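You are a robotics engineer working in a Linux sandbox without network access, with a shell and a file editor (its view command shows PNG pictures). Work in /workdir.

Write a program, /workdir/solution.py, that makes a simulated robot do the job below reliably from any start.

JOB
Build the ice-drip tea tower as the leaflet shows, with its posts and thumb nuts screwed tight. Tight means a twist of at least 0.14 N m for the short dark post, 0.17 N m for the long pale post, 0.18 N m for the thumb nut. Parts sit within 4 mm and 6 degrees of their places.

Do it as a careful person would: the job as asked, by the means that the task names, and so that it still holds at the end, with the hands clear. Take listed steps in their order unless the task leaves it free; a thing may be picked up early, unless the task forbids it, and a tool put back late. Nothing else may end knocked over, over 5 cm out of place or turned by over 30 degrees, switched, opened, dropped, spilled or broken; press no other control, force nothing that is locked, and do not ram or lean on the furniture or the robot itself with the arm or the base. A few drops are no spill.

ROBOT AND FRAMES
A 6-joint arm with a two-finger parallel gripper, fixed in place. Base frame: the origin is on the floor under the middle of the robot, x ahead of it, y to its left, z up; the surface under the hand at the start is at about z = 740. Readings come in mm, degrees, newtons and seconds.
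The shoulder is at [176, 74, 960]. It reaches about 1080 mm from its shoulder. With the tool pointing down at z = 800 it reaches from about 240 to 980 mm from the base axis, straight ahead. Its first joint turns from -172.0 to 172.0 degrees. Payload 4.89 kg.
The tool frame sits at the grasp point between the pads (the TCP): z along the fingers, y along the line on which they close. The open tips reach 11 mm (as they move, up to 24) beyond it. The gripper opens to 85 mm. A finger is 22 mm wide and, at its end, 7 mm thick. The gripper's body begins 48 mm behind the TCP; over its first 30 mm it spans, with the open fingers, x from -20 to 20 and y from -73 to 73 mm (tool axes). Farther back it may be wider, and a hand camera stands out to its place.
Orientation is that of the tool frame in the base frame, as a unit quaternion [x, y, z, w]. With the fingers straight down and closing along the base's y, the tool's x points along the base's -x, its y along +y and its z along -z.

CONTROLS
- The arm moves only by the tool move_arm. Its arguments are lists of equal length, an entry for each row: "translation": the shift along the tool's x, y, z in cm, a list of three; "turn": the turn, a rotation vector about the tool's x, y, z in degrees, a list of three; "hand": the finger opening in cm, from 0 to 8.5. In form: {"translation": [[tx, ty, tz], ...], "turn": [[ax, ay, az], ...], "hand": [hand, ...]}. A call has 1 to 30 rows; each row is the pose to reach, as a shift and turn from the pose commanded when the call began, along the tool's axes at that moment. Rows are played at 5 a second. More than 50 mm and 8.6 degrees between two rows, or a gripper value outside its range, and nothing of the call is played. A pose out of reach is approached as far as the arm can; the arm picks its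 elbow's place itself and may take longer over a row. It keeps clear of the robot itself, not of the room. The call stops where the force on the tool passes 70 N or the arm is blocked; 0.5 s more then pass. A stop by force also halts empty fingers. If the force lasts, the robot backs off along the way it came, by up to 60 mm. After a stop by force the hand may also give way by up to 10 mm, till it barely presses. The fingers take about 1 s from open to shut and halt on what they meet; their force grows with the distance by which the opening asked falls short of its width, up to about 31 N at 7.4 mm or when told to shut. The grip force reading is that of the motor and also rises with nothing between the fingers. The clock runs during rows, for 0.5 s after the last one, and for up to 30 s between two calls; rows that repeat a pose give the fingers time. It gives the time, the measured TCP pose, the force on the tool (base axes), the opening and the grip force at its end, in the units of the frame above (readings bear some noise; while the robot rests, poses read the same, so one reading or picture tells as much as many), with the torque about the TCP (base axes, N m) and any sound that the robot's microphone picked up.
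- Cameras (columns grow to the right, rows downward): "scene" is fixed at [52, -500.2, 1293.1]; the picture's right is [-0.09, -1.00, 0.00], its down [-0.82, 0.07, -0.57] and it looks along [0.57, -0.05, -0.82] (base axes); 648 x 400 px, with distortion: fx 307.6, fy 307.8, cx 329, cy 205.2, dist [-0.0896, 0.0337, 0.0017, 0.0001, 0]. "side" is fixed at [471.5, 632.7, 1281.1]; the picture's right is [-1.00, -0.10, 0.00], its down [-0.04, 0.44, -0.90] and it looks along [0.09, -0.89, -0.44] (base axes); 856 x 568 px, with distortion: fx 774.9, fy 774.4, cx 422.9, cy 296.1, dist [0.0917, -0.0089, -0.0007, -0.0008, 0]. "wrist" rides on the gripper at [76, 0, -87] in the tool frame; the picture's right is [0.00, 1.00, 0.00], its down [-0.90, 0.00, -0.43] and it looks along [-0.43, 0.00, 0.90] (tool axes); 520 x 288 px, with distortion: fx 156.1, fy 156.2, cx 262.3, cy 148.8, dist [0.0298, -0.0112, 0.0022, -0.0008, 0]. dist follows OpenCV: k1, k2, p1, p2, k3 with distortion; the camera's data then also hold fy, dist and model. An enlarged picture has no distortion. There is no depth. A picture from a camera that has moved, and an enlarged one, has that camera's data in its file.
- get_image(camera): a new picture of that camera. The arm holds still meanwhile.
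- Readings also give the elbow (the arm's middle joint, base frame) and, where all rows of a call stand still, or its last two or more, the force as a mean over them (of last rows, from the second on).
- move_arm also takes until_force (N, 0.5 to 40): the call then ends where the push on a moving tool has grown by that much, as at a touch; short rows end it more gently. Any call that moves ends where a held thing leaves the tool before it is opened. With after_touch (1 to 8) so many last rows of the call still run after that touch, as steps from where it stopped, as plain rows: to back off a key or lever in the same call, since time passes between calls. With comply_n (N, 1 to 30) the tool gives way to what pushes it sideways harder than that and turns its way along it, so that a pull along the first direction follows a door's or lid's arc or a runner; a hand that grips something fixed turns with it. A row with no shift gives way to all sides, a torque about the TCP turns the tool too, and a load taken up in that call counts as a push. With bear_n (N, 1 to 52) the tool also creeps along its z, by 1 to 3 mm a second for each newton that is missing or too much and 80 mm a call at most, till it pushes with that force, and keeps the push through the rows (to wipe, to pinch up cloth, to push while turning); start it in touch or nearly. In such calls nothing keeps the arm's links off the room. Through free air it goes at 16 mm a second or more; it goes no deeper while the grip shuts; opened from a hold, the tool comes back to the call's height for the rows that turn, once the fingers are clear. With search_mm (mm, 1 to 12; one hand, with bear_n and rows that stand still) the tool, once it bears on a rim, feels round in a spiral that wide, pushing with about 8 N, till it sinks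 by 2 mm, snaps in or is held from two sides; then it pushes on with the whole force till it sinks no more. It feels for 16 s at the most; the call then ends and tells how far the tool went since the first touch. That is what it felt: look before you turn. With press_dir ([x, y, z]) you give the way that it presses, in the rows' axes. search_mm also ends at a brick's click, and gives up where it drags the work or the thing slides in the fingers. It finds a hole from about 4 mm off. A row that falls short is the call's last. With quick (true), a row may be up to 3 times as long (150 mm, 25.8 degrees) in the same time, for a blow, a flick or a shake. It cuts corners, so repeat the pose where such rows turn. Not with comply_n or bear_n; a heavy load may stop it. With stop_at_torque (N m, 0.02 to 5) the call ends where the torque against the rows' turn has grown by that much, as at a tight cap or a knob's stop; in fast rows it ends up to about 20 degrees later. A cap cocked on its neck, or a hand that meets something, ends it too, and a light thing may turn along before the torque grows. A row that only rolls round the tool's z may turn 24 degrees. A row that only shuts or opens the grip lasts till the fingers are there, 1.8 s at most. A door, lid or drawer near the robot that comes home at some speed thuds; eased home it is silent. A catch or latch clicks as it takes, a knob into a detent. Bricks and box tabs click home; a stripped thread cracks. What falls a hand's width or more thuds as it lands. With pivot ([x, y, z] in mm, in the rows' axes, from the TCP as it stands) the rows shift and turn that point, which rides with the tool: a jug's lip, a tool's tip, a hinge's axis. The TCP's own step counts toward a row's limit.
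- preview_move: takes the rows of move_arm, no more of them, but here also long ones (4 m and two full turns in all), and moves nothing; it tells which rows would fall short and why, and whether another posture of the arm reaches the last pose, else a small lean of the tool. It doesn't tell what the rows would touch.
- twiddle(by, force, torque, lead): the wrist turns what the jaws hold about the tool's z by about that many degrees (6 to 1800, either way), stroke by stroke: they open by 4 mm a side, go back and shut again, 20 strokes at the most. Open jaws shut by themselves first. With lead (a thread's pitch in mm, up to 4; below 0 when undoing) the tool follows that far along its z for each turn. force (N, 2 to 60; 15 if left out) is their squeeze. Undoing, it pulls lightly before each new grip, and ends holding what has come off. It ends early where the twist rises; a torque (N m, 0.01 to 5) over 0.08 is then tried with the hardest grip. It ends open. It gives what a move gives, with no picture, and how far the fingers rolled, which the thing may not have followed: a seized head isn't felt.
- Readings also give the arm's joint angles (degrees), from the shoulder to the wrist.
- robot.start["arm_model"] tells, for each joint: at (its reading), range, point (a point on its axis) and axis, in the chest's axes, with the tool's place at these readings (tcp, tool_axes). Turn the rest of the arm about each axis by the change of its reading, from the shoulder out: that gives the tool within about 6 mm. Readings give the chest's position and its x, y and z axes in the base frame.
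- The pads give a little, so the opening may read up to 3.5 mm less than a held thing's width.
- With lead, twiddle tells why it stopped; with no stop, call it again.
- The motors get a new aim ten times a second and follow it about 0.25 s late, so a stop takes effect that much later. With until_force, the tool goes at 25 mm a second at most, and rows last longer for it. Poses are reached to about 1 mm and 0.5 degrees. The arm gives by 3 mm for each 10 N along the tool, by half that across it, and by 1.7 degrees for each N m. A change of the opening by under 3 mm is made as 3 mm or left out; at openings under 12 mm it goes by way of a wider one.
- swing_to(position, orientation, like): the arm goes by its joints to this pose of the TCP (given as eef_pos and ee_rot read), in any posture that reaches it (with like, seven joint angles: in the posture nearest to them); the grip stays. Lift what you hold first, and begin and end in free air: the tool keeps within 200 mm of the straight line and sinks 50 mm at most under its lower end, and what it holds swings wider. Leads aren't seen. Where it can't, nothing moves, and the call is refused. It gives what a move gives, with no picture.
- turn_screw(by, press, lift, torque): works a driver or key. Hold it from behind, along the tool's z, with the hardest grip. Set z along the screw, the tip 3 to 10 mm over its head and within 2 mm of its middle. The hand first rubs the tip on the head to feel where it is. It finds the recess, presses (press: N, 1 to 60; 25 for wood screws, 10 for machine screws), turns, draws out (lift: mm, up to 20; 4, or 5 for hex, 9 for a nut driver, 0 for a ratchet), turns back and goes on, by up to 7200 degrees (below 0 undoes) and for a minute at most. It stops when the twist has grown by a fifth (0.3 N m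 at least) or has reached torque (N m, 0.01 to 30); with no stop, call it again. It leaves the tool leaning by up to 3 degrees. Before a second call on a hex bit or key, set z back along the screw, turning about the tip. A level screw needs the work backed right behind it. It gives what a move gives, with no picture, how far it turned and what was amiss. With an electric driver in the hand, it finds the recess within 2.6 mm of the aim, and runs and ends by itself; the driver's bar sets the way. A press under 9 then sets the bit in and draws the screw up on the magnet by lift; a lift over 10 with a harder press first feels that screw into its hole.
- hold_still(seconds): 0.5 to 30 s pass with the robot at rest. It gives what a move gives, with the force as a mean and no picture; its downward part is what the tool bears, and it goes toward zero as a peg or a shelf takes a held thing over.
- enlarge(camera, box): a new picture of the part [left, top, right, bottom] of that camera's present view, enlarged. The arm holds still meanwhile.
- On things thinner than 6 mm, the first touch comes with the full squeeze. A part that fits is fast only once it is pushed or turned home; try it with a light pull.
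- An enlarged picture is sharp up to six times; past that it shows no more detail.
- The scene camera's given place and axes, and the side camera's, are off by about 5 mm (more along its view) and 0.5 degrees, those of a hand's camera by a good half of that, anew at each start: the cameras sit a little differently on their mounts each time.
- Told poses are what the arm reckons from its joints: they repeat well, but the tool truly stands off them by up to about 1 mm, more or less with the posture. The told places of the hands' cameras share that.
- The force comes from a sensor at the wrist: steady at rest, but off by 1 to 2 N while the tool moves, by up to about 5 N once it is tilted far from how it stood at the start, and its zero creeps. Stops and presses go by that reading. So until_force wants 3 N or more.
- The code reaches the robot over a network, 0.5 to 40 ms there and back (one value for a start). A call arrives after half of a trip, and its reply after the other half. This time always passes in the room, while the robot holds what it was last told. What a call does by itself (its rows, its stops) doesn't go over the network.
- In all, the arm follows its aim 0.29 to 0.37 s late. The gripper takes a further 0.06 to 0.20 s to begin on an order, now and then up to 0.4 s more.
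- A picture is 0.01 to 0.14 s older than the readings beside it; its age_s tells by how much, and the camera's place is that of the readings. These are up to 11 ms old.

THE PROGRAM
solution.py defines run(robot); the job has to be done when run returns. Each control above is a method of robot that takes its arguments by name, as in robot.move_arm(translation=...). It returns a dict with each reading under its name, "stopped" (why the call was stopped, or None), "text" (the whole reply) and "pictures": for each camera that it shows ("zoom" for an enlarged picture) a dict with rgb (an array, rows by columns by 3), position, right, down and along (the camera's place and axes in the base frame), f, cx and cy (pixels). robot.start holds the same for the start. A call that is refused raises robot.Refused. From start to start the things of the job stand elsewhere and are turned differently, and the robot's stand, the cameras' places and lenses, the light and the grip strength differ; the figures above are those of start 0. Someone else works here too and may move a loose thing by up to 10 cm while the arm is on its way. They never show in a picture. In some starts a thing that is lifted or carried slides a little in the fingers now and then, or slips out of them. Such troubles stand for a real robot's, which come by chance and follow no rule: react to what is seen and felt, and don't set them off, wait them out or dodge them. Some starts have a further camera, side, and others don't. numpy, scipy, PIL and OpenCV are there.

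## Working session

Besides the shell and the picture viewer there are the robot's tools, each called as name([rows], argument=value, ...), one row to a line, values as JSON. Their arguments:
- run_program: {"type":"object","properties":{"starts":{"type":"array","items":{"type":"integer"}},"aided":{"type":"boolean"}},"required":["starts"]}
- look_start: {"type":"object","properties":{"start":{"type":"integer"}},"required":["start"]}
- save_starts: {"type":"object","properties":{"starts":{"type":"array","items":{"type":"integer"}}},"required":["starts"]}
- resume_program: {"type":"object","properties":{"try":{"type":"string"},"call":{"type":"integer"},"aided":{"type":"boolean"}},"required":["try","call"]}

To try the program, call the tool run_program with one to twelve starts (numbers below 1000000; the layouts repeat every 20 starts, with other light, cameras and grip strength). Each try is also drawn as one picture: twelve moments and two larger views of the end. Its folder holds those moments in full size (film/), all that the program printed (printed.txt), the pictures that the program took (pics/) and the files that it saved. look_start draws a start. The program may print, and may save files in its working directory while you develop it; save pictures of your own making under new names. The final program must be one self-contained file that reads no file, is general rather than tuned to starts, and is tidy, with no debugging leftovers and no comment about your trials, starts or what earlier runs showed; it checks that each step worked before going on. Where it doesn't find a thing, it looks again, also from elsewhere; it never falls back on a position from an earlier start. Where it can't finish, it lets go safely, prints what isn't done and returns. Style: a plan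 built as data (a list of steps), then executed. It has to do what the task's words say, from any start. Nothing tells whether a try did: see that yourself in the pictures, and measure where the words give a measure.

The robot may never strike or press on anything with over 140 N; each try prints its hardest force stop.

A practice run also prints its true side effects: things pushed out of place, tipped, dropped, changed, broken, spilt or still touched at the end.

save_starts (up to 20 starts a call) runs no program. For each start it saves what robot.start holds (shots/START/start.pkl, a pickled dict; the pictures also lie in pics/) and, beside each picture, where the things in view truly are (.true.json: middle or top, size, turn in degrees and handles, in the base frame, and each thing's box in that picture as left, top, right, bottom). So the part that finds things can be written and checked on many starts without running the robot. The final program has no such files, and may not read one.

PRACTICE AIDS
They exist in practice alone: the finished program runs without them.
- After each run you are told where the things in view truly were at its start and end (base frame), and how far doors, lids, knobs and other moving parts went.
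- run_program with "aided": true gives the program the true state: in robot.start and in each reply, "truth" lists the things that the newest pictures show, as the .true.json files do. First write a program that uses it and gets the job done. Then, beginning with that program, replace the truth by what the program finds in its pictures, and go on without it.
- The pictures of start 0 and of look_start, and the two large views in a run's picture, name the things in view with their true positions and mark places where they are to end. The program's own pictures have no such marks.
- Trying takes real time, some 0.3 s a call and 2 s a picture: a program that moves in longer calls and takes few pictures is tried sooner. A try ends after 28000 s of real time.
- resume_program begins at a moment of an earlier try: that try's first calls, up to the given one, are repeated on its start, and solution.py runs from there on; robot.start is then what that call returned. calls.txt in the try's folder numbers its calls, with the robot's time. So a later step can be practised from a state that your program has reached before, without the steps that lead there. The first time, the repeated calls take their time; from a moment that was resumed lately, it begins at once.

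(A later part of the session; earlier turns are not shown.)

```bash
cd /workdir; rm -f inject.on; ./build.sh final; cat src/a_geom.py src/b_arm.py src/c_shapes.py
```

```text
2093 solution.py
import collections
import functools
import itertools

import cv2
import numpy as np
from scipy import ndimage
from scipy.spatial.transform import Rotation

# ----------------------------------------------------------------------------
# Geometry: millimetres, degrees, 4 x 4 poses
# ----------------------------------------------------------------------------

X, Y, Z = np.eye(3)
TABLE = 740.0


def unit(v):
    v = np.asarray(v, float)
    return v / np.linalg.norm(v, axis=-1, keepdims=True)


def turn(vector):
    """Rotation matrix of a rotation vector in degrees."""
    return cv2.Rodrigues(np.radians(np.asarray(vector, float)))[0]


def turn_vector(rotation):
    return Rotation.from_matrix(rotation[:3, :3]).as_rotvec(degrees=True)


def pose(position=(0, 0, 0), rotation=None):
    t = np.eye(4)
    t[:3, 3] = position
    if rotation is not None:
        t[:3, :3] = rotation
    return t


def inverse(t):
    return np.linalg.inv(t)


def apply(t, points):
    return np.asarray(points, float) @ t[:3, :3].T + t[:3, 3]


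def shifted(t, vector):
    return pose(t[:3, 3] + vector, t[:3, :3])


def heading(angle):
    return np.array([np.cos(np.radians(angle)), np.sin(np.radians(angle)), 0.0])


def bearing(v):
    return float(np.degrees(np.arctan2(v[1], v[0])))


def wrap(angle, period=360.0):
    return (angle + period / 2) % period - period / 2


def angle_between(a, b):
    return float(np.degrees(np.arccos(np.clip(unit(a) @ unit(b), -1, 1))))


def flat_distance(a, b):
    return float(np.hypot(a[0] - b[0], a[1] - b[1]))


def hand_axes(yaw, lean=0.0):
    """Tool axes: fingers down, the camera facing `yaw`, the tips leaning that way by `lean`."""
    return turn(Z * yaw) @ turn(Y * (180.0 - lean))


# ----------------------------------------------------------------------------
# The arm
# ----------------------------------------------------------------------------

class Kinematics:
    """Closed-form kinematics of the arm in its elbow-up posture, sized from the robot's own model."""

    def __init__(self, start):
        model = start['arm_model']
        points = np.array(model['point']) + start['chest position']
        side = np.array(model['axis'][1])
        self.origin = points[0]
        self.upper = np.linalg.norm(np.cross(points[3] - points[1], side))
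        self.fore = np.linalg.norm(np.cross(points[4] - points[3], side))
        self.offset = (points[5] - points[0]) @ side
        self.elbow_offset = (points[3] - points[0]) @ side
        tcp = np.array(model['tcp']) + start['chest position']
        self.link = abs((tcp - points[5]) @ model['axis'][5])
        self.length = (tcp - points[5]) @ model['axis'][6]
        self.limits = np.array(model['range'])[[0, 1, 3, 4, 5, 6]]
        self.limits[0, 0] = -108.0      # farther round, the forearm would meet the robot's camera mast

    def forward(self, q):
        """The tool's pose, and the elbow and the three wrist joints' places."""
        swing = turn(Z * q[0])
        ahead, side = swing[:, 0], swing[:, 1]
        a, b = np.radians([q[1], q[1] + q[2]])
        elbow = self.origin + self.elbow_offset * side + self.upper * (np.sin(a) * ahead + np.cos(a) * Z)
        first = elbow + self.fore * (np.sin(b) * ahead + np.cos(b) * Z)
        second = first + (self.offset - self.elbow_offset) * side
        pitched = swing @ turn(Y * (q[1] + q[2] - q[3]))
        third = second + self.link * pitched[:, 0]
        axes = pitched @ turn(X * (90 - q[4])) @ turn(Y * 180) @ turn(Z * q[5])
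        return pose(third + self.length * axes[:, 2], axes), np.array([elbow, first, second, third])

    def solve(self, tool, margin=4.0):
        """Joint angles for a tool pose, or None where it is out of easy reach."""
        axis = tool[:3, 2]
        wrist = tool[:3, 3] - self.length * axis - self.origin
        radius = np.hypot(wrist[0], wrist[1])
        if radius < self.offset + 130:
            return None
        q0 = bearing(wrist) - np.degrees(np.arcsin(self.offset / radius))
        ahead, side = heading(q0), heading(q0 + 90)
        link = np.cross(axis, side)
        if np.linalg.norm(link) < 0.4:
            return None
        link = unit(link)
        pitch = np.degrees(np.arctan2(-link[2], link @ ahead))
        x, z = (wrist - self.link * link) @ ahead, (wrist - self.link * link)[2]
        bend = (x * x + z * z - self.upper ** 2 - self.fore ** 2) / (2 * self.upper * self.fore)
        if abs(bend) > np.cos(np.radians(10 + 2 * margin)):
            return None
        q2 = np.arccos(bend)
        q1 = np.arctan2(x, z) - np.arctan2(self.fore * np.sin(q2), self.upper + self.fore * bend)
        q1, q2 = np.degrees([q1, q2])
        q4 = np.degrees(np.arccos(np.clip(axis @ side, -1, 1)))
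        q = np.array([q0, q1, q2, q1 + q2 - pitch, q4, 0.0])
        q[5] = bearing(self.forward(q)[0][:3, :3].T @ tool[:3, 0])
        inside = np.all(q > self.limits[:, 0] + margin) and np.all(q < self.limits[:, 1] - margin)
        return q if inside else None


class Arm:
    """Moves the tool through absolute poses and keeps the latest readings."""

    def __init__(self, robot):
        self.robot = robot
        self.kin = Kinematics(robot.start)
        self.hand = float(min(robot.start['opening'], 85.0))
        self.note(robot.start)
        self.aim = self.tool.copy()

    def note(self, reply):
        self.tool = pose(reply['eef_pos'], Rotation.from_quat(reply['ee_rot']).as_matrix())
        self.opening = reply['opening']
        return reply

    def play(self, poses, hand=None, **options):
        """One call through these poses. Returns the reason why it ended early, or None."""
        if hand is not None:
            self.hand = float(np.clip(hand, 0, 85))
        steps = [inverse(self.aim) @ p for p in poses]
        reply = self.note(self.robot.move_arm(
            translation=[(s[:3, 3] / 10).tolist() for s in steps],
            turn=[turn_vector(s).tolist() for s in steps],
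            hand=[self.hand / 10] * len(steps), **options))
        off = inverse(poses[-1]) @ self.tool
        astray = np.linalg.norm(off[:3, 3]) > 2.5 or np.linalg.norm(turn_vector(off)) > 1.0
        stop = reply['stopped'] or reply.get('out of reach, approached as far as the arm can')
        self.aim = self.tool.copy() if stop or astray or 'bear_n' in options else poses[-1]
        return stop

    def follow(self, poses, hand=None, **options):
        """Plays any number of poses, in as many calls as it takes."""
        for first in range(0, len(poses), 20):
            stop = self.play(poses[first:first + 20], hand, **options)
            if stop:
                return stop
        return None

    @staticmethod
    def line(start, end, step=45.0, angle=8.0):
        shift, spin = end[:3, 3] - start[:3, 3], turn_vector(inverse(start) @ end)
        count = int(max(1, np.ceil(np.linalg.norm(shift) / step), np.ceil(np.linalg.norm(spin) / angle)))
        return [pose(start[:3, 3] + shift * s, start[:3, :3] @ turn(spin * s))
                for s in np.arange(1, count + 1) / count]

    def arc(self, start, end):
        """Poses between two reachable ones, with all joints turning evenly."""
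        a, b = self.kin.solve(start, -3.0), self.kin.solve(end, -3.0)
        if a is None or b is None:
            return self.line(start, end)
        count = 1
        while True:
            poses = [self.kin.forward(a + (b - a) * s)[0] for s in np.arange(1, count) / count] + [end]
            steps = [inverse(p) @ n for p, n in zip([start] + poses, poses)]
            size = max(max(np.linalg.norm(s[:3, 3]) / 47, np.linalg.norm(turn_vector(s)) / 8.2) for s in steps)
            if size <= 1 and np.abs(b - a).max() <= 12 * count:
                return poses
            count = max(count + 1, int(count * size))

    def move(self, target, hand=None, step=45.0, **options):
        return self.follow(self.line(self.aim, target, step), hand, **options)

    def twiddle(self, **options):
        """Turns what lies between the fingers. Returns how far they rolled, and whether the torque was reached."""
        reply = self.note(self.robot.twiddle(**options))
        self.aim, self.hand = self.tool.copy(), self.opening
        return abs(reply['fingers rolled']), 'torque asked for' in (reply['stopped'] or '')

    @property
    def gripping(self):
        return self.opening > self.hand + 2.5

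    def corrected(self, target):
        """The pose to ask for, so that the tool ends at the target despite its present error."""
        return pose(target[:3, 3] + (self.aim - self.tool)[:3, 3], self.aim[:3, :3] @ self.tool[:3, :3].T @ target[:3, :3])


# ----------------------------------------------------------------------------
# Shapes: stacks of prisms and cylinders, with the edges that a camera can see
# ----------------------------------------------------------------------------

def polygon(radius, corners, phase=0.0):
    return np.array([radius * heading(phase + 360.0 * i / corners)[:2] for i in range(corners)])


def rectangle(length, width):
    return np.array([[1, 1], [-1, 1], [-1, -1], [1, -1]]) * [length / 2, width / 2]


def prism_planes(corners, bottom, top):
    """Rows (a, b, c, d) with a x + b y + c z + d <= 0 inside the prism."""
    sides = np.roll(corners, -1, 0) - corners
    normals = unit(np.c_[sides[:, 1], -sides[:, 0]])
    walls = np.c_[normals, np.zeros(len(corners)), -(normals * corners).sum(1)]
    return np.vstack([walls, [0, 0, 1, -top], [0, 0, -1, bottom]])


def hidden(points, eye, solids, slack=0.6):
    """Which points lie behind or inside one of the convex solids, seen from the eye."""
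    result = np.zeros(len(points), bool)
    for planes in solids:
        here = points @ planes[:, :3].T + planes[:, 3] + slack
        there = planes[:, :3] @ eye + planes[:, 3] + slack
        crossing = here / np.where(np.abs(here - there) < 1e-9, 1e-9, here - there)
        enter = np.where(here > 0, np.where(there > 0, 2.0, crossing), 0.0).max(1)
        leave = np.where((here <= 0) & (there > 0), crossing, 1.0).min(1)
        result |= enter < leave
    return result


class Shape:
    """A thing's form. The origin is the middle of its foot, and z runs up its axis."""

    def __init__(self, spacing=3.0):
        self.spacing = spacing
        self.samples = np.zeros((0, 4, 3))      # point, tangent, and the two adjoining faces' normals
        self.skin = np.zeros((0, 2, 3))         # point and normal
        self.cylinders, self.solids = [], []
        self.corners = np.zeros((0, 3))
        self.height = self.radius = 0.0

    def add_edge(self, points, tangents, first, second):
        self.samples = np.vstack([self.samples, np.stack(np.broadcast_arrays(points, tangents, first, second), 1)])

    def add_skin(self, points, normals):
        self.skin = np.vstack([self.skin, np.stack(np.broadcast_arrays(points, normals), 1)])

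    def along(self, a, b):
        count = max(2, int(np.linalg.norm(b - a) / self.spacing))
        return a + (b - a) * ((np.arange(count) + 0.5) / count)[:, None]

    def around(self, radius):
        count = max(8, int(2 * np.pi * radius / self.spacing))
        return np.c_[polygon(1.0, count), np.zeros(count)]

    def circle(self, radius, z, face=None, wall=True, x=0.0):
        """A circular edge, seen where its flat face or its outer wall faces the camera."""
        out = self.around(radius)
        first = out if face is None else face * Z
        self.add_edge(out * radius + [x, 0, z], np.cross(Z, out), first, out if wall else first)
        return self

    def hole(self, radius, z, face=1, x=0.0):
        return self.circle(radius, z, face, False, x)

    def add_solid(self, corners, bottom, top):
        self.solids.append(prism_planes(corners, bottom, top))
        self.corners = np.vstack([self.corners] + [np.c_[corners, np.full(len(corners), z)] for z in (bottom, top)])
        self.height = max(self.height, top)
        self.radius = max(self.radius, np.linalg.norm(corners, axis=1).max())

    def cylinder(self, radius, bottom, top, ends=(-1, 1), x=0.0, skin=True):
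        self.add_solid(polygon(radius, 16) + [x, 0], bottom, top)
        self.cylinders.append((radius, self.along(np.array([x, 0, bottom]), np.array([x, 0, top]))))
        for face in ends:
            self.circle(radius, top if face > 0 else bottom, face, x=x)
        if skin:
            out = self.around(radius)[::3]
            for z in np.linspace(bottom, top, 2 + int(np.ceil((top - bottom) / 14)))[1:-1]:
                self.add_skin(out * radius + [x, 0, z], out)
        return self

    def face(self, radius, z, side=1):
        """Points on a flat ring that show the thing's colour."""
        self.add_skin(self.around(radius)[::2] * radius + Z * z, side * Z)
        return self

    def prism(self, corners, bottom, top, skin=True):
        self.add_solid(corners, bottom, top)
        normals = self.solids[-1][:len(corners), :3]
        points = np.c_[corners, np.zeros(len(corners))]
        for i, (a, b) in enumerate(zip(points, np.roll(points, -1, 0))):
            self.add_edge(self.along(a, b) + Z * top, unit(b - a), normals[i], Z)
            self.add_edge(self.along(a, b) + Z * bottom, unit(b - a), normals[i], -Z)
            self.add_edge(self.along(a + Z * bottom, a + Z * top), Z, normals[i], normals[i - 1])
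            if skin:
                self.add_skin(self.along((a + b) / 2 + Z * bottom, (a + b) / 2 + Z * top)[1::3], normals[i])
        return self

    def board(self, length, width, bottom, top, rows=2):
        self.prism(rectangle(length, width), bottom, top, skin=False)
        spots = np.array([[x * length, y * width, 0]
                          for x in np.linspace(-0.45, 0.45, 10) for y in np.linspace(-0.4, 0.4, rows)])
        self.add_skin(spots + Z * top, Z)
        self.add_skin(spots + Z * bottom, -Z)
        return self

    def join(self, other, place):
        """Adds the edges and the bulk of another shape that stands upright at this place."""
        self.samples = np.vstack([self.samples, other.samples @ place[:3, :3].T + np.outer([1, 0, 0, 0], place[:3, 3])])
        self.cylinders += [(radius, apply(place, axis)) for radius, axis in other.cylinders]
        self.solids += other.placed(place)
        self.corners = np.vstack([self.corners, apply(place, other.corners)])
        self.height, self.radius = self.corners[:, 2].max(), max(self.radius, other.radius)

    def edges(self, place, eye, covers=()):
        """Points and tangents of the edges seen from the eye when the thing is at this place."""
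        local = apply(inverse(place), eye)
        point, tangent, first, second = self.samples.transpose(1, 0, 2)
        rays = unit(local - point)
        facing = np.maximum((rays * first).sum(1), (rays * second).sum(1)) > 0.08
        points, tangents = [point[facing]], [tangent[facing]]
        for radius, axis in self.cylinders:
            out = (local - axis[0]) * [1, 1, 0]
            distance = np.linalg.norm(out)
            if distance > radius * 1.05:
                slant = radius / distance
                for side in (-1, 1):
                    outline = slant * out + side * np.sqrt(1 - slant ** 2) * np.cross(Z, out)
                    points.append(axis + radius * outline / distance)
                    tangents.append(np.broadcast_to(Z, axis.shape))
        points, tangents = np.vstack(points), np.vstack(tangents)
        seen = ~hidden(points, local, self.solids)
        points, tangents = apply(place, points[seen]), tangents[seen] @ place[:3, :3].T
        seen = ~hidden(points, eye, covers, -1.0)
        return points[seen], tangents[seen]

    def surface(self, place, eye, covers=()):
        """Points of the thing's surface seen from the eye."""
        local = apply(inverse(place), eye)
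        point, normal = self.skin.transpose(1, 0, 2)
        point = point[(unit(local - point) * normal).sum(1) > 0.3]
        point = apply(place, point[~hidden(point, local, self.solids)])
        return point[~hidden(point, eye, covers, -1.0)]

    def placed(self, place):
        return [planes @ inverse(place) for planes in self.solids]


STUD = 75.0         # the studs' distance from the tower's axis
BASE_TOP = 24.0
FOOT = 12.0         # the length of a post's brass foot


def post_shape(length):
    corners = polygon(14.43, 6, 30)
    shape = Shape().prism(corners, 0, length).cylinder(3.9, length, length + 19, (), skin=False)
    points = np.c_[corners, np.full(6, FOOT)]
    for a, b, normal in zip(points, np.roll(points, -1, 0), shape.solids[0][:, :3]):
        shape.add_edge(shape.along(a, b), unit(b - a), normal, normal)
    return shape.hole(3.1, length + 20).face(9, length).hole(4.5, 0, -1)


def glass_shape(bottom, top, bore, marks):
    shape = Shape().cylinder(28, bottom + 2, top).cylinder(26, bottom, bottom + 0.5, (-1,), skin=False)
    for z in marks:
        shape.circle(27.9, z)
    return shape.hole(bore, top).face(12, top).face(18, bottom, -1)


def nut_shape():
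    shape = Shape(2.0).cylinder(14.2, 0, 13.5, (-1,)).cylinder(12.2, 16.9, 17, (1,), skin=False)
    return shape.face(8, 17).face(9, 0, -1).hole(4.5, 0, -1)


def needle_shape():
    shape = Shape(2.0).cylinder(9.9, 83.6, 98, (-1,)).cylinder(9.25, 101.9, 102, (1,), skin=False).face(5, 102)
    shape.cylinder(3, 4, 84, (), skin=False)
    shape.spacing = 0.6
    return shape.cylinder(2.5, 0, 1, (-1,), skin=False)


def leaflet_shape():
    """The leaflet, with the wedge that it leans on."""
    shape = Shape(8.0).board(300, 420, 0, 2, rows=8)
    wedge = prism_planes(np.array([[150, -2], [-150, -2], [75, -130]]), -210, 210)
    shape.solids.append(wedge[:, [0, 2, 1, 3]])
    return shape


SHAPES = {
    'base': Shape(5.0).board(204, 116, 0, BASE_TOP).hole(29.5, BASE_TOP)
    .cylinder(3.9, BASE_TOP, 33, (), STUD, False).hole(3.1, 34, x=STUD)
    .cylinder(3.9, BASE_TOP, 33, (), -STUD, False).hole(3.1, 34, x=-STUD),
    'shelf': Shape(4.0).board(192, 54, 0, 10).hole(15.2, 10).hole(4.8, 10, x=STUD).hole(4.8, 10, x=-STUD),
    'rack': Shape(5.0).board(230, 68, 0, 32).hole(9, 32, x=-15).hole(9, 32, x=75),
    'pedestal': Shape(20.0).board(280, 340, 0, 100),
    'leaflet': leaflet_shape(),
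    'dark post': post_shape(78),
    'pale post': post_shape(94),
    'beaker': glass_shape(0, 66, 25.8, (18, 36, 54)),
    'ice funnel': glass_shape(26, 92, 25.3, (45, 63, 81)).cylinder(7.5, 0, 26, (), skin=False),
    'leaf funnel': Shape().cylinder(24, 26, 72).hole(21.3, 72).cylinder(7.5, 0, 26, (), skin=False),
    'ring': Shape().cylinder(21, 9, 18).cylinder(14.5, 0, 9, (), skin=False).hole(10.5, 18).face(16, 18)
    .face(18, 9, -1).hole(8.3, 0, -1).hole(12.5, 0, -1),
    'basket': Shape().cylinder(24.5, 28, 36).cylinder(20, 4, 28, ()).cylinder(17.6, 0, 1, (-1,), skin=False)
    .hole(18.9, 36).face(21.7, 36).face(11, 0, -1),
    'plate': Shape().cylinder(22, 7, 16).cylinder(17.5, 0, 7, (), skin=False).hole(18, 16).face(20, 16).face(16, 16)
    .face(12, 0, -1).hole(16, 0, -1),
    'lid': Shape().cylinder(28, 7, 17).cylinder(24.3, 0, 7, (), skin=False).hole(7, 17).face(20, 17)
    .face(15, 0, -1).hole(22.5, 0, -1),
    'nut': nut_shape(),
    'needle': needle_shape(),
}
```

```bash
cd /workdir; cat src/d_view.py src/f_room.py src/g_eyes.py
```

```text
# ----------------------------------------------------------------------------
# Pictures, and fitting shapes to their edges
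# ----------------------------------------------------------------------------

class View:
    """One picture with its camera. `mount` corrects the told camera pose, `covers` are solids in the way."""

    def __init__(self, picture, mount, covers=()):
        axes = Rotation.from_matrix(np.column_stack([picture[k] for k in ('right', 'down', 'along')]))
        self.told = pose(picture['position'], axes.as_matrix())
        self.mount, self.covers = mount, list(covers)
        self.f, self.centre = picture['f'], np.array([picture['cx'], picture['cy']])
        self.dist = picture.get('dist')
        self.rgb = cv2.GaussianBlur(picture['rgb'].astype(np.float32), (0, 0), 0.8)
        self.size = np.array(self.rgb.shape[1::-1])
        self.fields = {}

    @property
    def pose(self):
        return self.told @ self.mount

    @property
    def eye(self):
        return self.pose[:3, 3]

    def project(self, points, camera=None):
        local = apply(inverse(self.pose if camera is None else camera), points)
        flat = np.clip(local[..., :2] / np.maximum(local[..., 2:], 1e-3), -3, 3)
        if self.dist is not None:
            square = (flat ** 2).sum(-1, keepdims=True)
            flat = flat * (1 + self.dist[0] * square + self.dist[1] * square ** 2)
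        return flat * self.f + self.centre

    def inside(self, pixels, margin=2.0):
        return np.all((pixels >= margin) & (pixels <= self.size - 1 - margin), -1)

    def scale(self, point):
        """Pixels to a millimetre at this point."""
        return self.f / max(apply(inverse(self.pose), point)[2], 30.0)

    @staticmethod
    def sample(image, pixels):
        pixels = np.ascontiguousarray(pixels, np.float32)
        return cv2.remap(image, pixels, None, cv2.INTER_LINEAR, borderMode=cv2.BORDER_REPLICATE)

    def outline(self, shape, place, covers=()):
        """The shape's visible edge points, their pixels and the edges' normals in the picture."""
        points, tangents = shape.edges(place, self.eye, self.covers + list(covers))
        pixels = self.project(points)
        along = self.project(points + tangents * 0.1) - pixels + 1e-9
        return points, pixels, unit(along[:, ::-1] * [1, -1])

    def claimed(self, things, kind):
        """The pixels taken up by the hand, and by those known things that could pass for a part of this kind."""
        if 'hand' not in self.fields:
            rays = (np.stack(np.meshgrid(*(np.arange(0, size, 4) for size in self.size)), -1) - self.centre) / self.f
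            ends = apply(self.pose, 200 * np.dstack([rays, np.ones(rays.shape[:2])]))
            hand = hidden(ends.reshape(-1, 3), self.eye, self.covers, -2.0).reshape(rays.shape[:2])
            self.fields['hand'] = cv2.resize(hand.astype(np.uint8), self.rgb.shape[1::-1])
        mask = self.fields['hand'].copy()
        for thing in things:
            alike = kind.colour in (thing.kind.colour, 'grey', 'print') or thing.name == 'leaflet'
            if alike or kind.colour == 'black' and thing.name != 'rack':
                if apply(inverse(self.pose), thing.corners)[:, 2].min() > 20:
                    cv2.fillConvexPoly(mask, cv2.convexHull(self.project(thing.corners).round().astype(np.int32)), 1)
        return cv2.dilate(mask, np.ones((7, 7), np.uint8)) > 0

    def field(self, blur):
        """Edge strength and doubled edge direction, as a vector of length up to one per pixel."""
        blur = 2 ** (round(2 * np.log2(max(blur, 0.5))) / 2)
        if blur not in self.fields:
            logs = np.log(self.rgb + 14)
            dx, dy = (cv2.Sobel(logs, -1, i, 1 - i, scale=1 / 8) for i in (1, 0))
            vector = np.dstack([(dx * dx - dy * dy).mean(2), (2 * dx * dy).mean(2)])
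            vector /= (dx * dx + dy * dy).mean(2, keepdims=True) + 0.02 ** 2
            self.fields[blur] = cv2.GaussianBlur(vector, (0, 0), blur) * np.hypot(1, blur / 1.6)
        return self.fields[blur]

    def match(self, pixels, normals, reach):
        """How far along each normal the likeliest edge lies, and how clear it is (0 to 1)."""
        steps = np.arange(-np.ceil(reach) - 1.5, np.ceil(reach) + 1.6, 0.5)
        side = normals[:, ::-1] * [1, -1]
        line = pixels[:, None] + steps[:, None] * normals[:, None]
        profile = sum(self.sample(self.rgb, line + s * side[:, None]) for s in (-1.2, 0, 1.2)) / 3
        slope = np.linalg.norm(profile[:, 2:] - profile[:, :-2], axis=2)
        contrast = slope[:, 1:-1] / (np.linalg.norm(profile[:, 2:-2], axis=2) + 24)
        before, middle, after = slope[:, :-2], slope[:, 1:-1], slope[:, 2:]
        clear = np.where((middle >= before) & (middle > after), contrast ** 2 / (contrast ** 2 + 0.02 ** 2), 0)
        offsets = steps[2:-2] + 0.25 * (after - before) / np.maximum(2 * middle - before - after, 1e-6)
        best = (clear * np.exp(-0.7 * (steps[2:-2] / reach) ** 2)).argmax(1)
        rows = np.arange(len(pixels))
        return np.clip(offsets[rows, best], -reach - 1, reach + 1), clear[rows, best]


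def nudged(place, frame, change):
    """The place after a small shift and turn, both given in the axes of `frame` and about its origin."""
    return frame @ pose(change[:3], turn(change[3:])) @ inverse(frame) @ place


def edge_pairs(view, shape, place, reach, covers=()):
    """Model points, the pixels of the edges found near them, the normals there, and weights."""
    points, pixels, normals = view.outline(shape, place, covers)
    keep = view.inside(pixels, 3)
    points, pixels, normals = points[keep], pixels[keep], normals[keep]
    if len(points) < 4:
        return None
    offsets, clear = view.match(pixels, normals, max(1.5, reach * view.scale(points.mean(0))))
    return points, pixels + offsets[:, None] * normals, normals, clear


def misfit(view, pairs, move=None, camera=None):
    points, found, normals, _ = pairs
    return ((view.project(points if move is None else apply(move, points), camera) - found) * normals).sum(1)


def robust_step(residuals, weights, count, slack, spread, pull=None):
    """The change of `count` numbers that best lowers the residuals, outliers aside."""
    start = residuals(np.zeros(count))
    slopes = np.column_stack([(residuals(0.05 * e) - start) / 0.05 for e in np.eye(count)])
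    change, pull = np.zeros(count), np.zeros(count) if pull is None else pull
    stiffness = 1 / np.asarray(slack, float) ** 2
    for width in (2 * spread, spread, spread):
        trust = weights / (1 + ((start + slopes @ change) / width) ** 2) ** 2
        change = np.linalg.solve(slopes.T @ (trust[:, None] * slopes) + np.diag(stiffness),
                                 -slopes.T @ (trust * start) - stiffness * pull)
    return change


REACHES = (3.0, 2.0, 1.2, 0.8, 0.6)


def refine(shape, place, views, slack, frame=None, covers=(), reaches=REACHES):
    """The place of the shape, fitted to the pictures.

    `slack` tells how freely it may shift and turn in `frame` (0: not at all), by default about its middle.
    """
    frame = pose(apply(place, Z * shape.height / 2)) if frame is None else frame
    free = np.flatnonzero(slack)
    total = np.zeros(len(free))

    def move(change):
        full = np.zeros(6)
        full[free] = change
        return nudged(np.eye(4), frame, full)

    for reach in reaches:
        found = [(v, pairs) for v in views if (pairs := edge_pairs(v, shape, place, reach, covers)) is not None]
        if not found:
            break

        def residuals(change):
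            return np.concatenate([misfit(v, pairs, move(change)) for v, pairs in found])

        width = max(0.8, 0.6 * reach * max(v.scale(frame[:3, 3]) for v, _ in found))
        change = robust_step(residuals, np.concatenate([pairs[3] for _, pairs in found]), len(free),
                             np.asarray(slack)[free], width, total)
        total += change
        place = move(change) @ place
    return place


def support(shape, place, views, covers=()):
    """The share of the shape's visible edges that the pictures bear out, and how many points that rests on."""
    hits = []
    for view in views:
        points, pixels, normals = view.outline(shape, place, covers)
        keep = view.inside(pixels, 3)
        if keep.sum() >= 4:
            width = max(1.2, 0.5 * view.scale(place[:3, 3]))
            offsets, clear = view.match(pixels[keep], normals[keep], width)
            doubled = np.c_[normals[:, 0] ** 2 - normals[:, 1] ** 2, 2 * normals[:, 0] * normals[:, 1]][keep]
            vector = view.sample(view.field(0.5), (pixels[keep] + offsets[:, None] * normals[keep])[None])[0]
            aligned = np.clip((unit(vector + 1e-9) * doubled).sum(1), 0, 1) ** 2
            hits.append(clear * aligned * np.exp(-0.5 * (offsets / width) ** 2))
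    hits = np.concatenate(hits) if hits else np.zeros(0)
    return (float(hits.mean()) if len(hits) else 0.0), len(hits)


def calibrate(mount, shape, place, views, seeming):
    """Corrects the hand camera's mount in place, on a thing that rests on the table. Returns the thing's place.

    `seeming` tells for each picture where the thing appears to be with the mount as it is.
    """
    for reach, spread in ((2, 20), (4, 3), (3, 2.4), (2, 1.6), (1.5, 1.2), (1, 0.9), (0.7, 0.9), (0.7, 0.9)):
        found = [(v, pairs, place @ inverse(own)) for v, own in zip(views, seeming)
                 if (pairs := edge_pairs(v, shape, own, reach)) is not None]

        def move(change):
            return nudged(np.eye(4), pose(place[:3, 3]), [change[6], change[7], 0, 0, 0, change[8]])

        def residuals(change):
            camera = mount @ pose(change[:3], turn(change[3:6]))
            return np.concatenate([misfit(v, pairs, move(change) @ back, v.told @ camera) for v, pairs, back in found])

        change = robust_step(residuals, np.concatenate([pairs[3] for _, pairs, _ in found]), 9,
                             np.repeat([1.5, 0.2, 5.0], 3), spread,
                             np.r_[mount[:3, 3], turn_vector(mount), np.zeros(3)])
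        place = move(change) @ place
        mount[:] = mount @ pose(change[:3], turn(change[3:6]))
        seeming = [place] * len(views)
    return place


# ----------------------------------------------------------------------------
# The hand's bulk, and keeping it clear of things
# ----------------------------------------------------------------------------

TRAVEL_LEVEL = TABLE + 128      # above every loose part, wherever it may have been put
UNDERSIDE = np.array([-Z] + [unit(heading(a + 50 * drop) - Z * drop) for a in range(0, 360, 36) for drop in (0, 0.6, 1.7)])


def tip_reach(opening):
    """How far the finger tips reach beyond the TCP."""
    return 24.0 - 57.15 * (0.9947 - np.sqrt(1 - (opening / 114.3 - 0.103) ** 2))


def box_points(low, high, spacing=10.0):
    lines = [np.linspace(a, b, 2 + int(abs(b - a) / spacing)) for a, b in zip(low, high)]
    points = np.stack(np.meshgrid(*lines), -1).reshape(-1, 3)
    return points[np.any(np.isclose(points, low) | np.isclose(points, high), axis=1)]


def finger_boxes(opening):
    """The pad and the link behind it of one finger, as pairs of opposite corners in the tool frame."""
    half, tip = opening / 2, tip_reach(opening)
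    return [((-11, half, tip - 38), (11, half + 8, tip)), ((-14, half + 2, tip - 62), (14, half + 30, tip - 36))]


@functools.lru_cache(maxsize=None)
def hand_points(opening):
    """Points on the pads, and on the rest of the hand with its camera, in the tool frame."""
    pad, link = (box_points(*box) for box in finger_boxes(opening))
    span = 66 + opening / 12
    knuckle = box_points((-20, opening / 2 + 8, -48), (20, span, -32))
    side = np.vstack([link, knuckle])
    body = [side, side * [1, -1, 1], box_points((-20, -span, -95), (20, span, -48), 12),
            box_points((-52, -16, -115), (-30, 16, -77), 12), box_points((60, -22, -115), (100, 22, -75), 12),
            box_points((38, -8, -125), (66, 8, -95), 12)]
    body += [np.c_[polygon(42, 16), np.full(16, z)] for z in range(-200, -80, 22)]
    return np.vstack([pad, pad * [1, -1, 1]]), np.vstack(body)


def hand_solids(tool, opening):
    """The parts of the hand that stand in its camera's way."""
    knuckle = (-20, opening * 0.3 + 6, -75), (20, opening / 2 + 44, tip_reach(opening) - 54)
    solids = [prism_planes(rectangle(60, 146), -110, -62) @ inverse(tool)]
    for low, high in finger_boxes(opening) + [knuckle]:
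        corners = rectangle(high[0] - low[0], high[1] - low[1]) + [0, (low[1] + high[1]) / 2]
        solids += [prism_planes(side * corners, low[2], high[2]) @ inverse(tool) for side in (1, -1)]
    return solids


def needed_rise(points, things, sideways, above):
    """How far the points must rise to keep these margins from the things and the table."""
    need = TABLE + above - points[:, 2].min()
    for thing in things:
        bound = np.hypot(thing.shape.radius, thing.shape.height / 2) + max(sideways, above) * 1.5
        near = points[np.hypot(*(points - thing.middle)[:, :2].T) < bound]
        for planes in thing.solids if len(near) else ():
            slope = np.where(np.abs(planes[:, 2]) < 1e-6, 1e-6, planes[:, 2])
            grown = planes[:, 3] - sideways * np.hypot(planes[:, 0], planes[:, 1]) - above * np.abs(slope)
            crossing = -(near @ planes[:, :3].T + grown) / slope
            top, bottom = crossing[:, slope > 0].min(1), crossing[:, slope < 0].max(1)
            need = max(need, top[top > bottom].max(initial=-np.inf))
    return need


class Room:
    """The things as last seen, and the room that they leave for the arm."""

    def __init__(self, kin):
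        self.kin = kin
        self.things = []
        self.pedestal = Thing(Kind('pedestal', 'slate', 1, 360, (0,)), pose([32, -82, TABLE]))

    def named(self, name):
        return [thing for thing in self.things if thing.name == name]

    def apart_from(self, *some):
        return [thing for thing in self.things if thing not in some]

    def lacks(self, kind):
        return len(self.named(kind.name)) < kind.count

    def taken(self, find):
        """Whether a known thing is where this find would be."""
        return any(overlap(find, thing) for thing in self.things)

    def arm_points(self, tool):
        """Points on the underside of the forearm and the wrist, or None where the pose is out of reach."""
        joints = self.kin.solve(tool, 1.0)
        if joints is None:
            return None
        elbow, first, second, third = self.kin.forward(joints)[1]
        forearm = [np.linspace(elbow, first, 14)[3:], first - 25 * unit(second - first)]
        wrist = [np.linspace(a - 25 * unit(b - a), b, 6) for a, b in ((first, second), (second, third))]
        wrist += [third - 25 * tool[:3, 2], third + 25 * tool[:3, 2]]
        return np.vstack([(np.vstack(centres)[:, None] + radius * UNDERSIDE).reshape(-1, 3)
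                          for centres, radius in ((forearm, 62), (wrist, 50))])

    def fits(self, tool, opening, margin, part=None, carried=False):
        """Whether the hand can come straight down to this pose at the part, keeping a margin from all else."""
        pads, body = (apply(tool, points) for points in hand_points(round(opening)))
        others, arm = self.apart_from(part) + [self.pedestal], self.arm_points(tool)
        return (arm is not None and needed_rise(pads, others, min(margin, 8), 0.5) <= 0
                and needed_rise(body, others, margin, max(margin, 6)) <= 0
                and needed_rise(arm, others, margin + 10, margin + 8) <= 0
                and (carried or part is None or needed_rise(body, [part], 2, 2) <= 0))

    def travel_rise(self, tool, opening, part=None, hold=None, margin=18.0):
        """How far this pose lies under the height at which the hand and its load may travel."""
        points = np.vstack(hand_points(round(opening)))
        if part is not None:
            points = np.vstack([points, apply(hold, np.vstack([part.shape.corners, part.shape.samples[::3, 0]]))])
        points, arm = apply(tool, points), self.arm_points(tool)
        if arm is not None:
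            points = np.vstack([points, arm])
        return max(needed_rise(points, self.apart_from(part), margin, margin), TRAVEL_LEVEL - points[:, 2].min())


# ----------------------------------------------------------------------------
# The hand camera
# ----------------------------------------------------------------------------

class Camera:
    """Takes enlarged pictures with the hand camera, and keeps its calibration."""

    def __init__(self, robot, arm):
        self.robot, self.arm = robot, arm
        self.mount = np.eye(4)
        self.whole = View(robot.start['pictures']['wrist'], self.mount)
        self.on_tool = inverse(arm.tool) @ self.whole.told
        self.bias = np.zeros(3)

    def take(self, box):
        view = View(self.robot.enlarge(camera='wrist', box=box)['pictures']['zoom'], self.mount,
                    hand_solids(self.arm.tool, self.arm.opening))
        view.tool = self.arm.tool
        view.told[:3, 3] -= self.bias
        return view

    def frame(self, points, margin):
        """A picture that shows these points with a margin around them."""
        camera = self.arm.tool @ self.on_tool
        around = np.vstack([np.eye(3), -np.eye(3)]) * margin
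        pixels = self.whole.project((np.reshape(points, (-1, 1, 3)) + around).reshape(-1, 3), camera)
        size = self.whole.size
        low, high = np.clip(pixels.min(0), 0, size), np.clip(pixels.max(0), 0, size)
        span = np.round(size * np.clip(((high - low) / size).max(), 1 / 6, 1))
        corner = np.clip(np.round((low + high - span) / 2), 0, size - span)
        return self.take([int(v) for v in (*corner, *(corner + span))])

    def agree_with_arm(self, views):
        """Removes the fixed offset between the camera's told places and the tool's."""
        rows = np.vstack([np.hstack([view.tool[:3, :3], np.eye(3)[:, :2]]) for view in views])
        offsets = np.concatenate([view.told[:3, 3] - view.tool[:3, 3] for view in views])
        found = np.linalg.lstsq(rows, offsets, rcond=None)[0]
        self.on_tool[:3, 3], bias = found[:3], np.append(found[3:], 0.0)
        self.bias += bias
        for view in views:
            view.told[:3, 3] -= bias

    def footprint(self, tool, box, places):
        """Which of these places a picture of the box would show from this tool pose."""
        pixels = self.whole.project(places, tool @ self.on_tool)
        return np.all((pixels > np.add(box[:2], 14)) & (pixels < np.subtract(box[2:], 14)), -1)
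```

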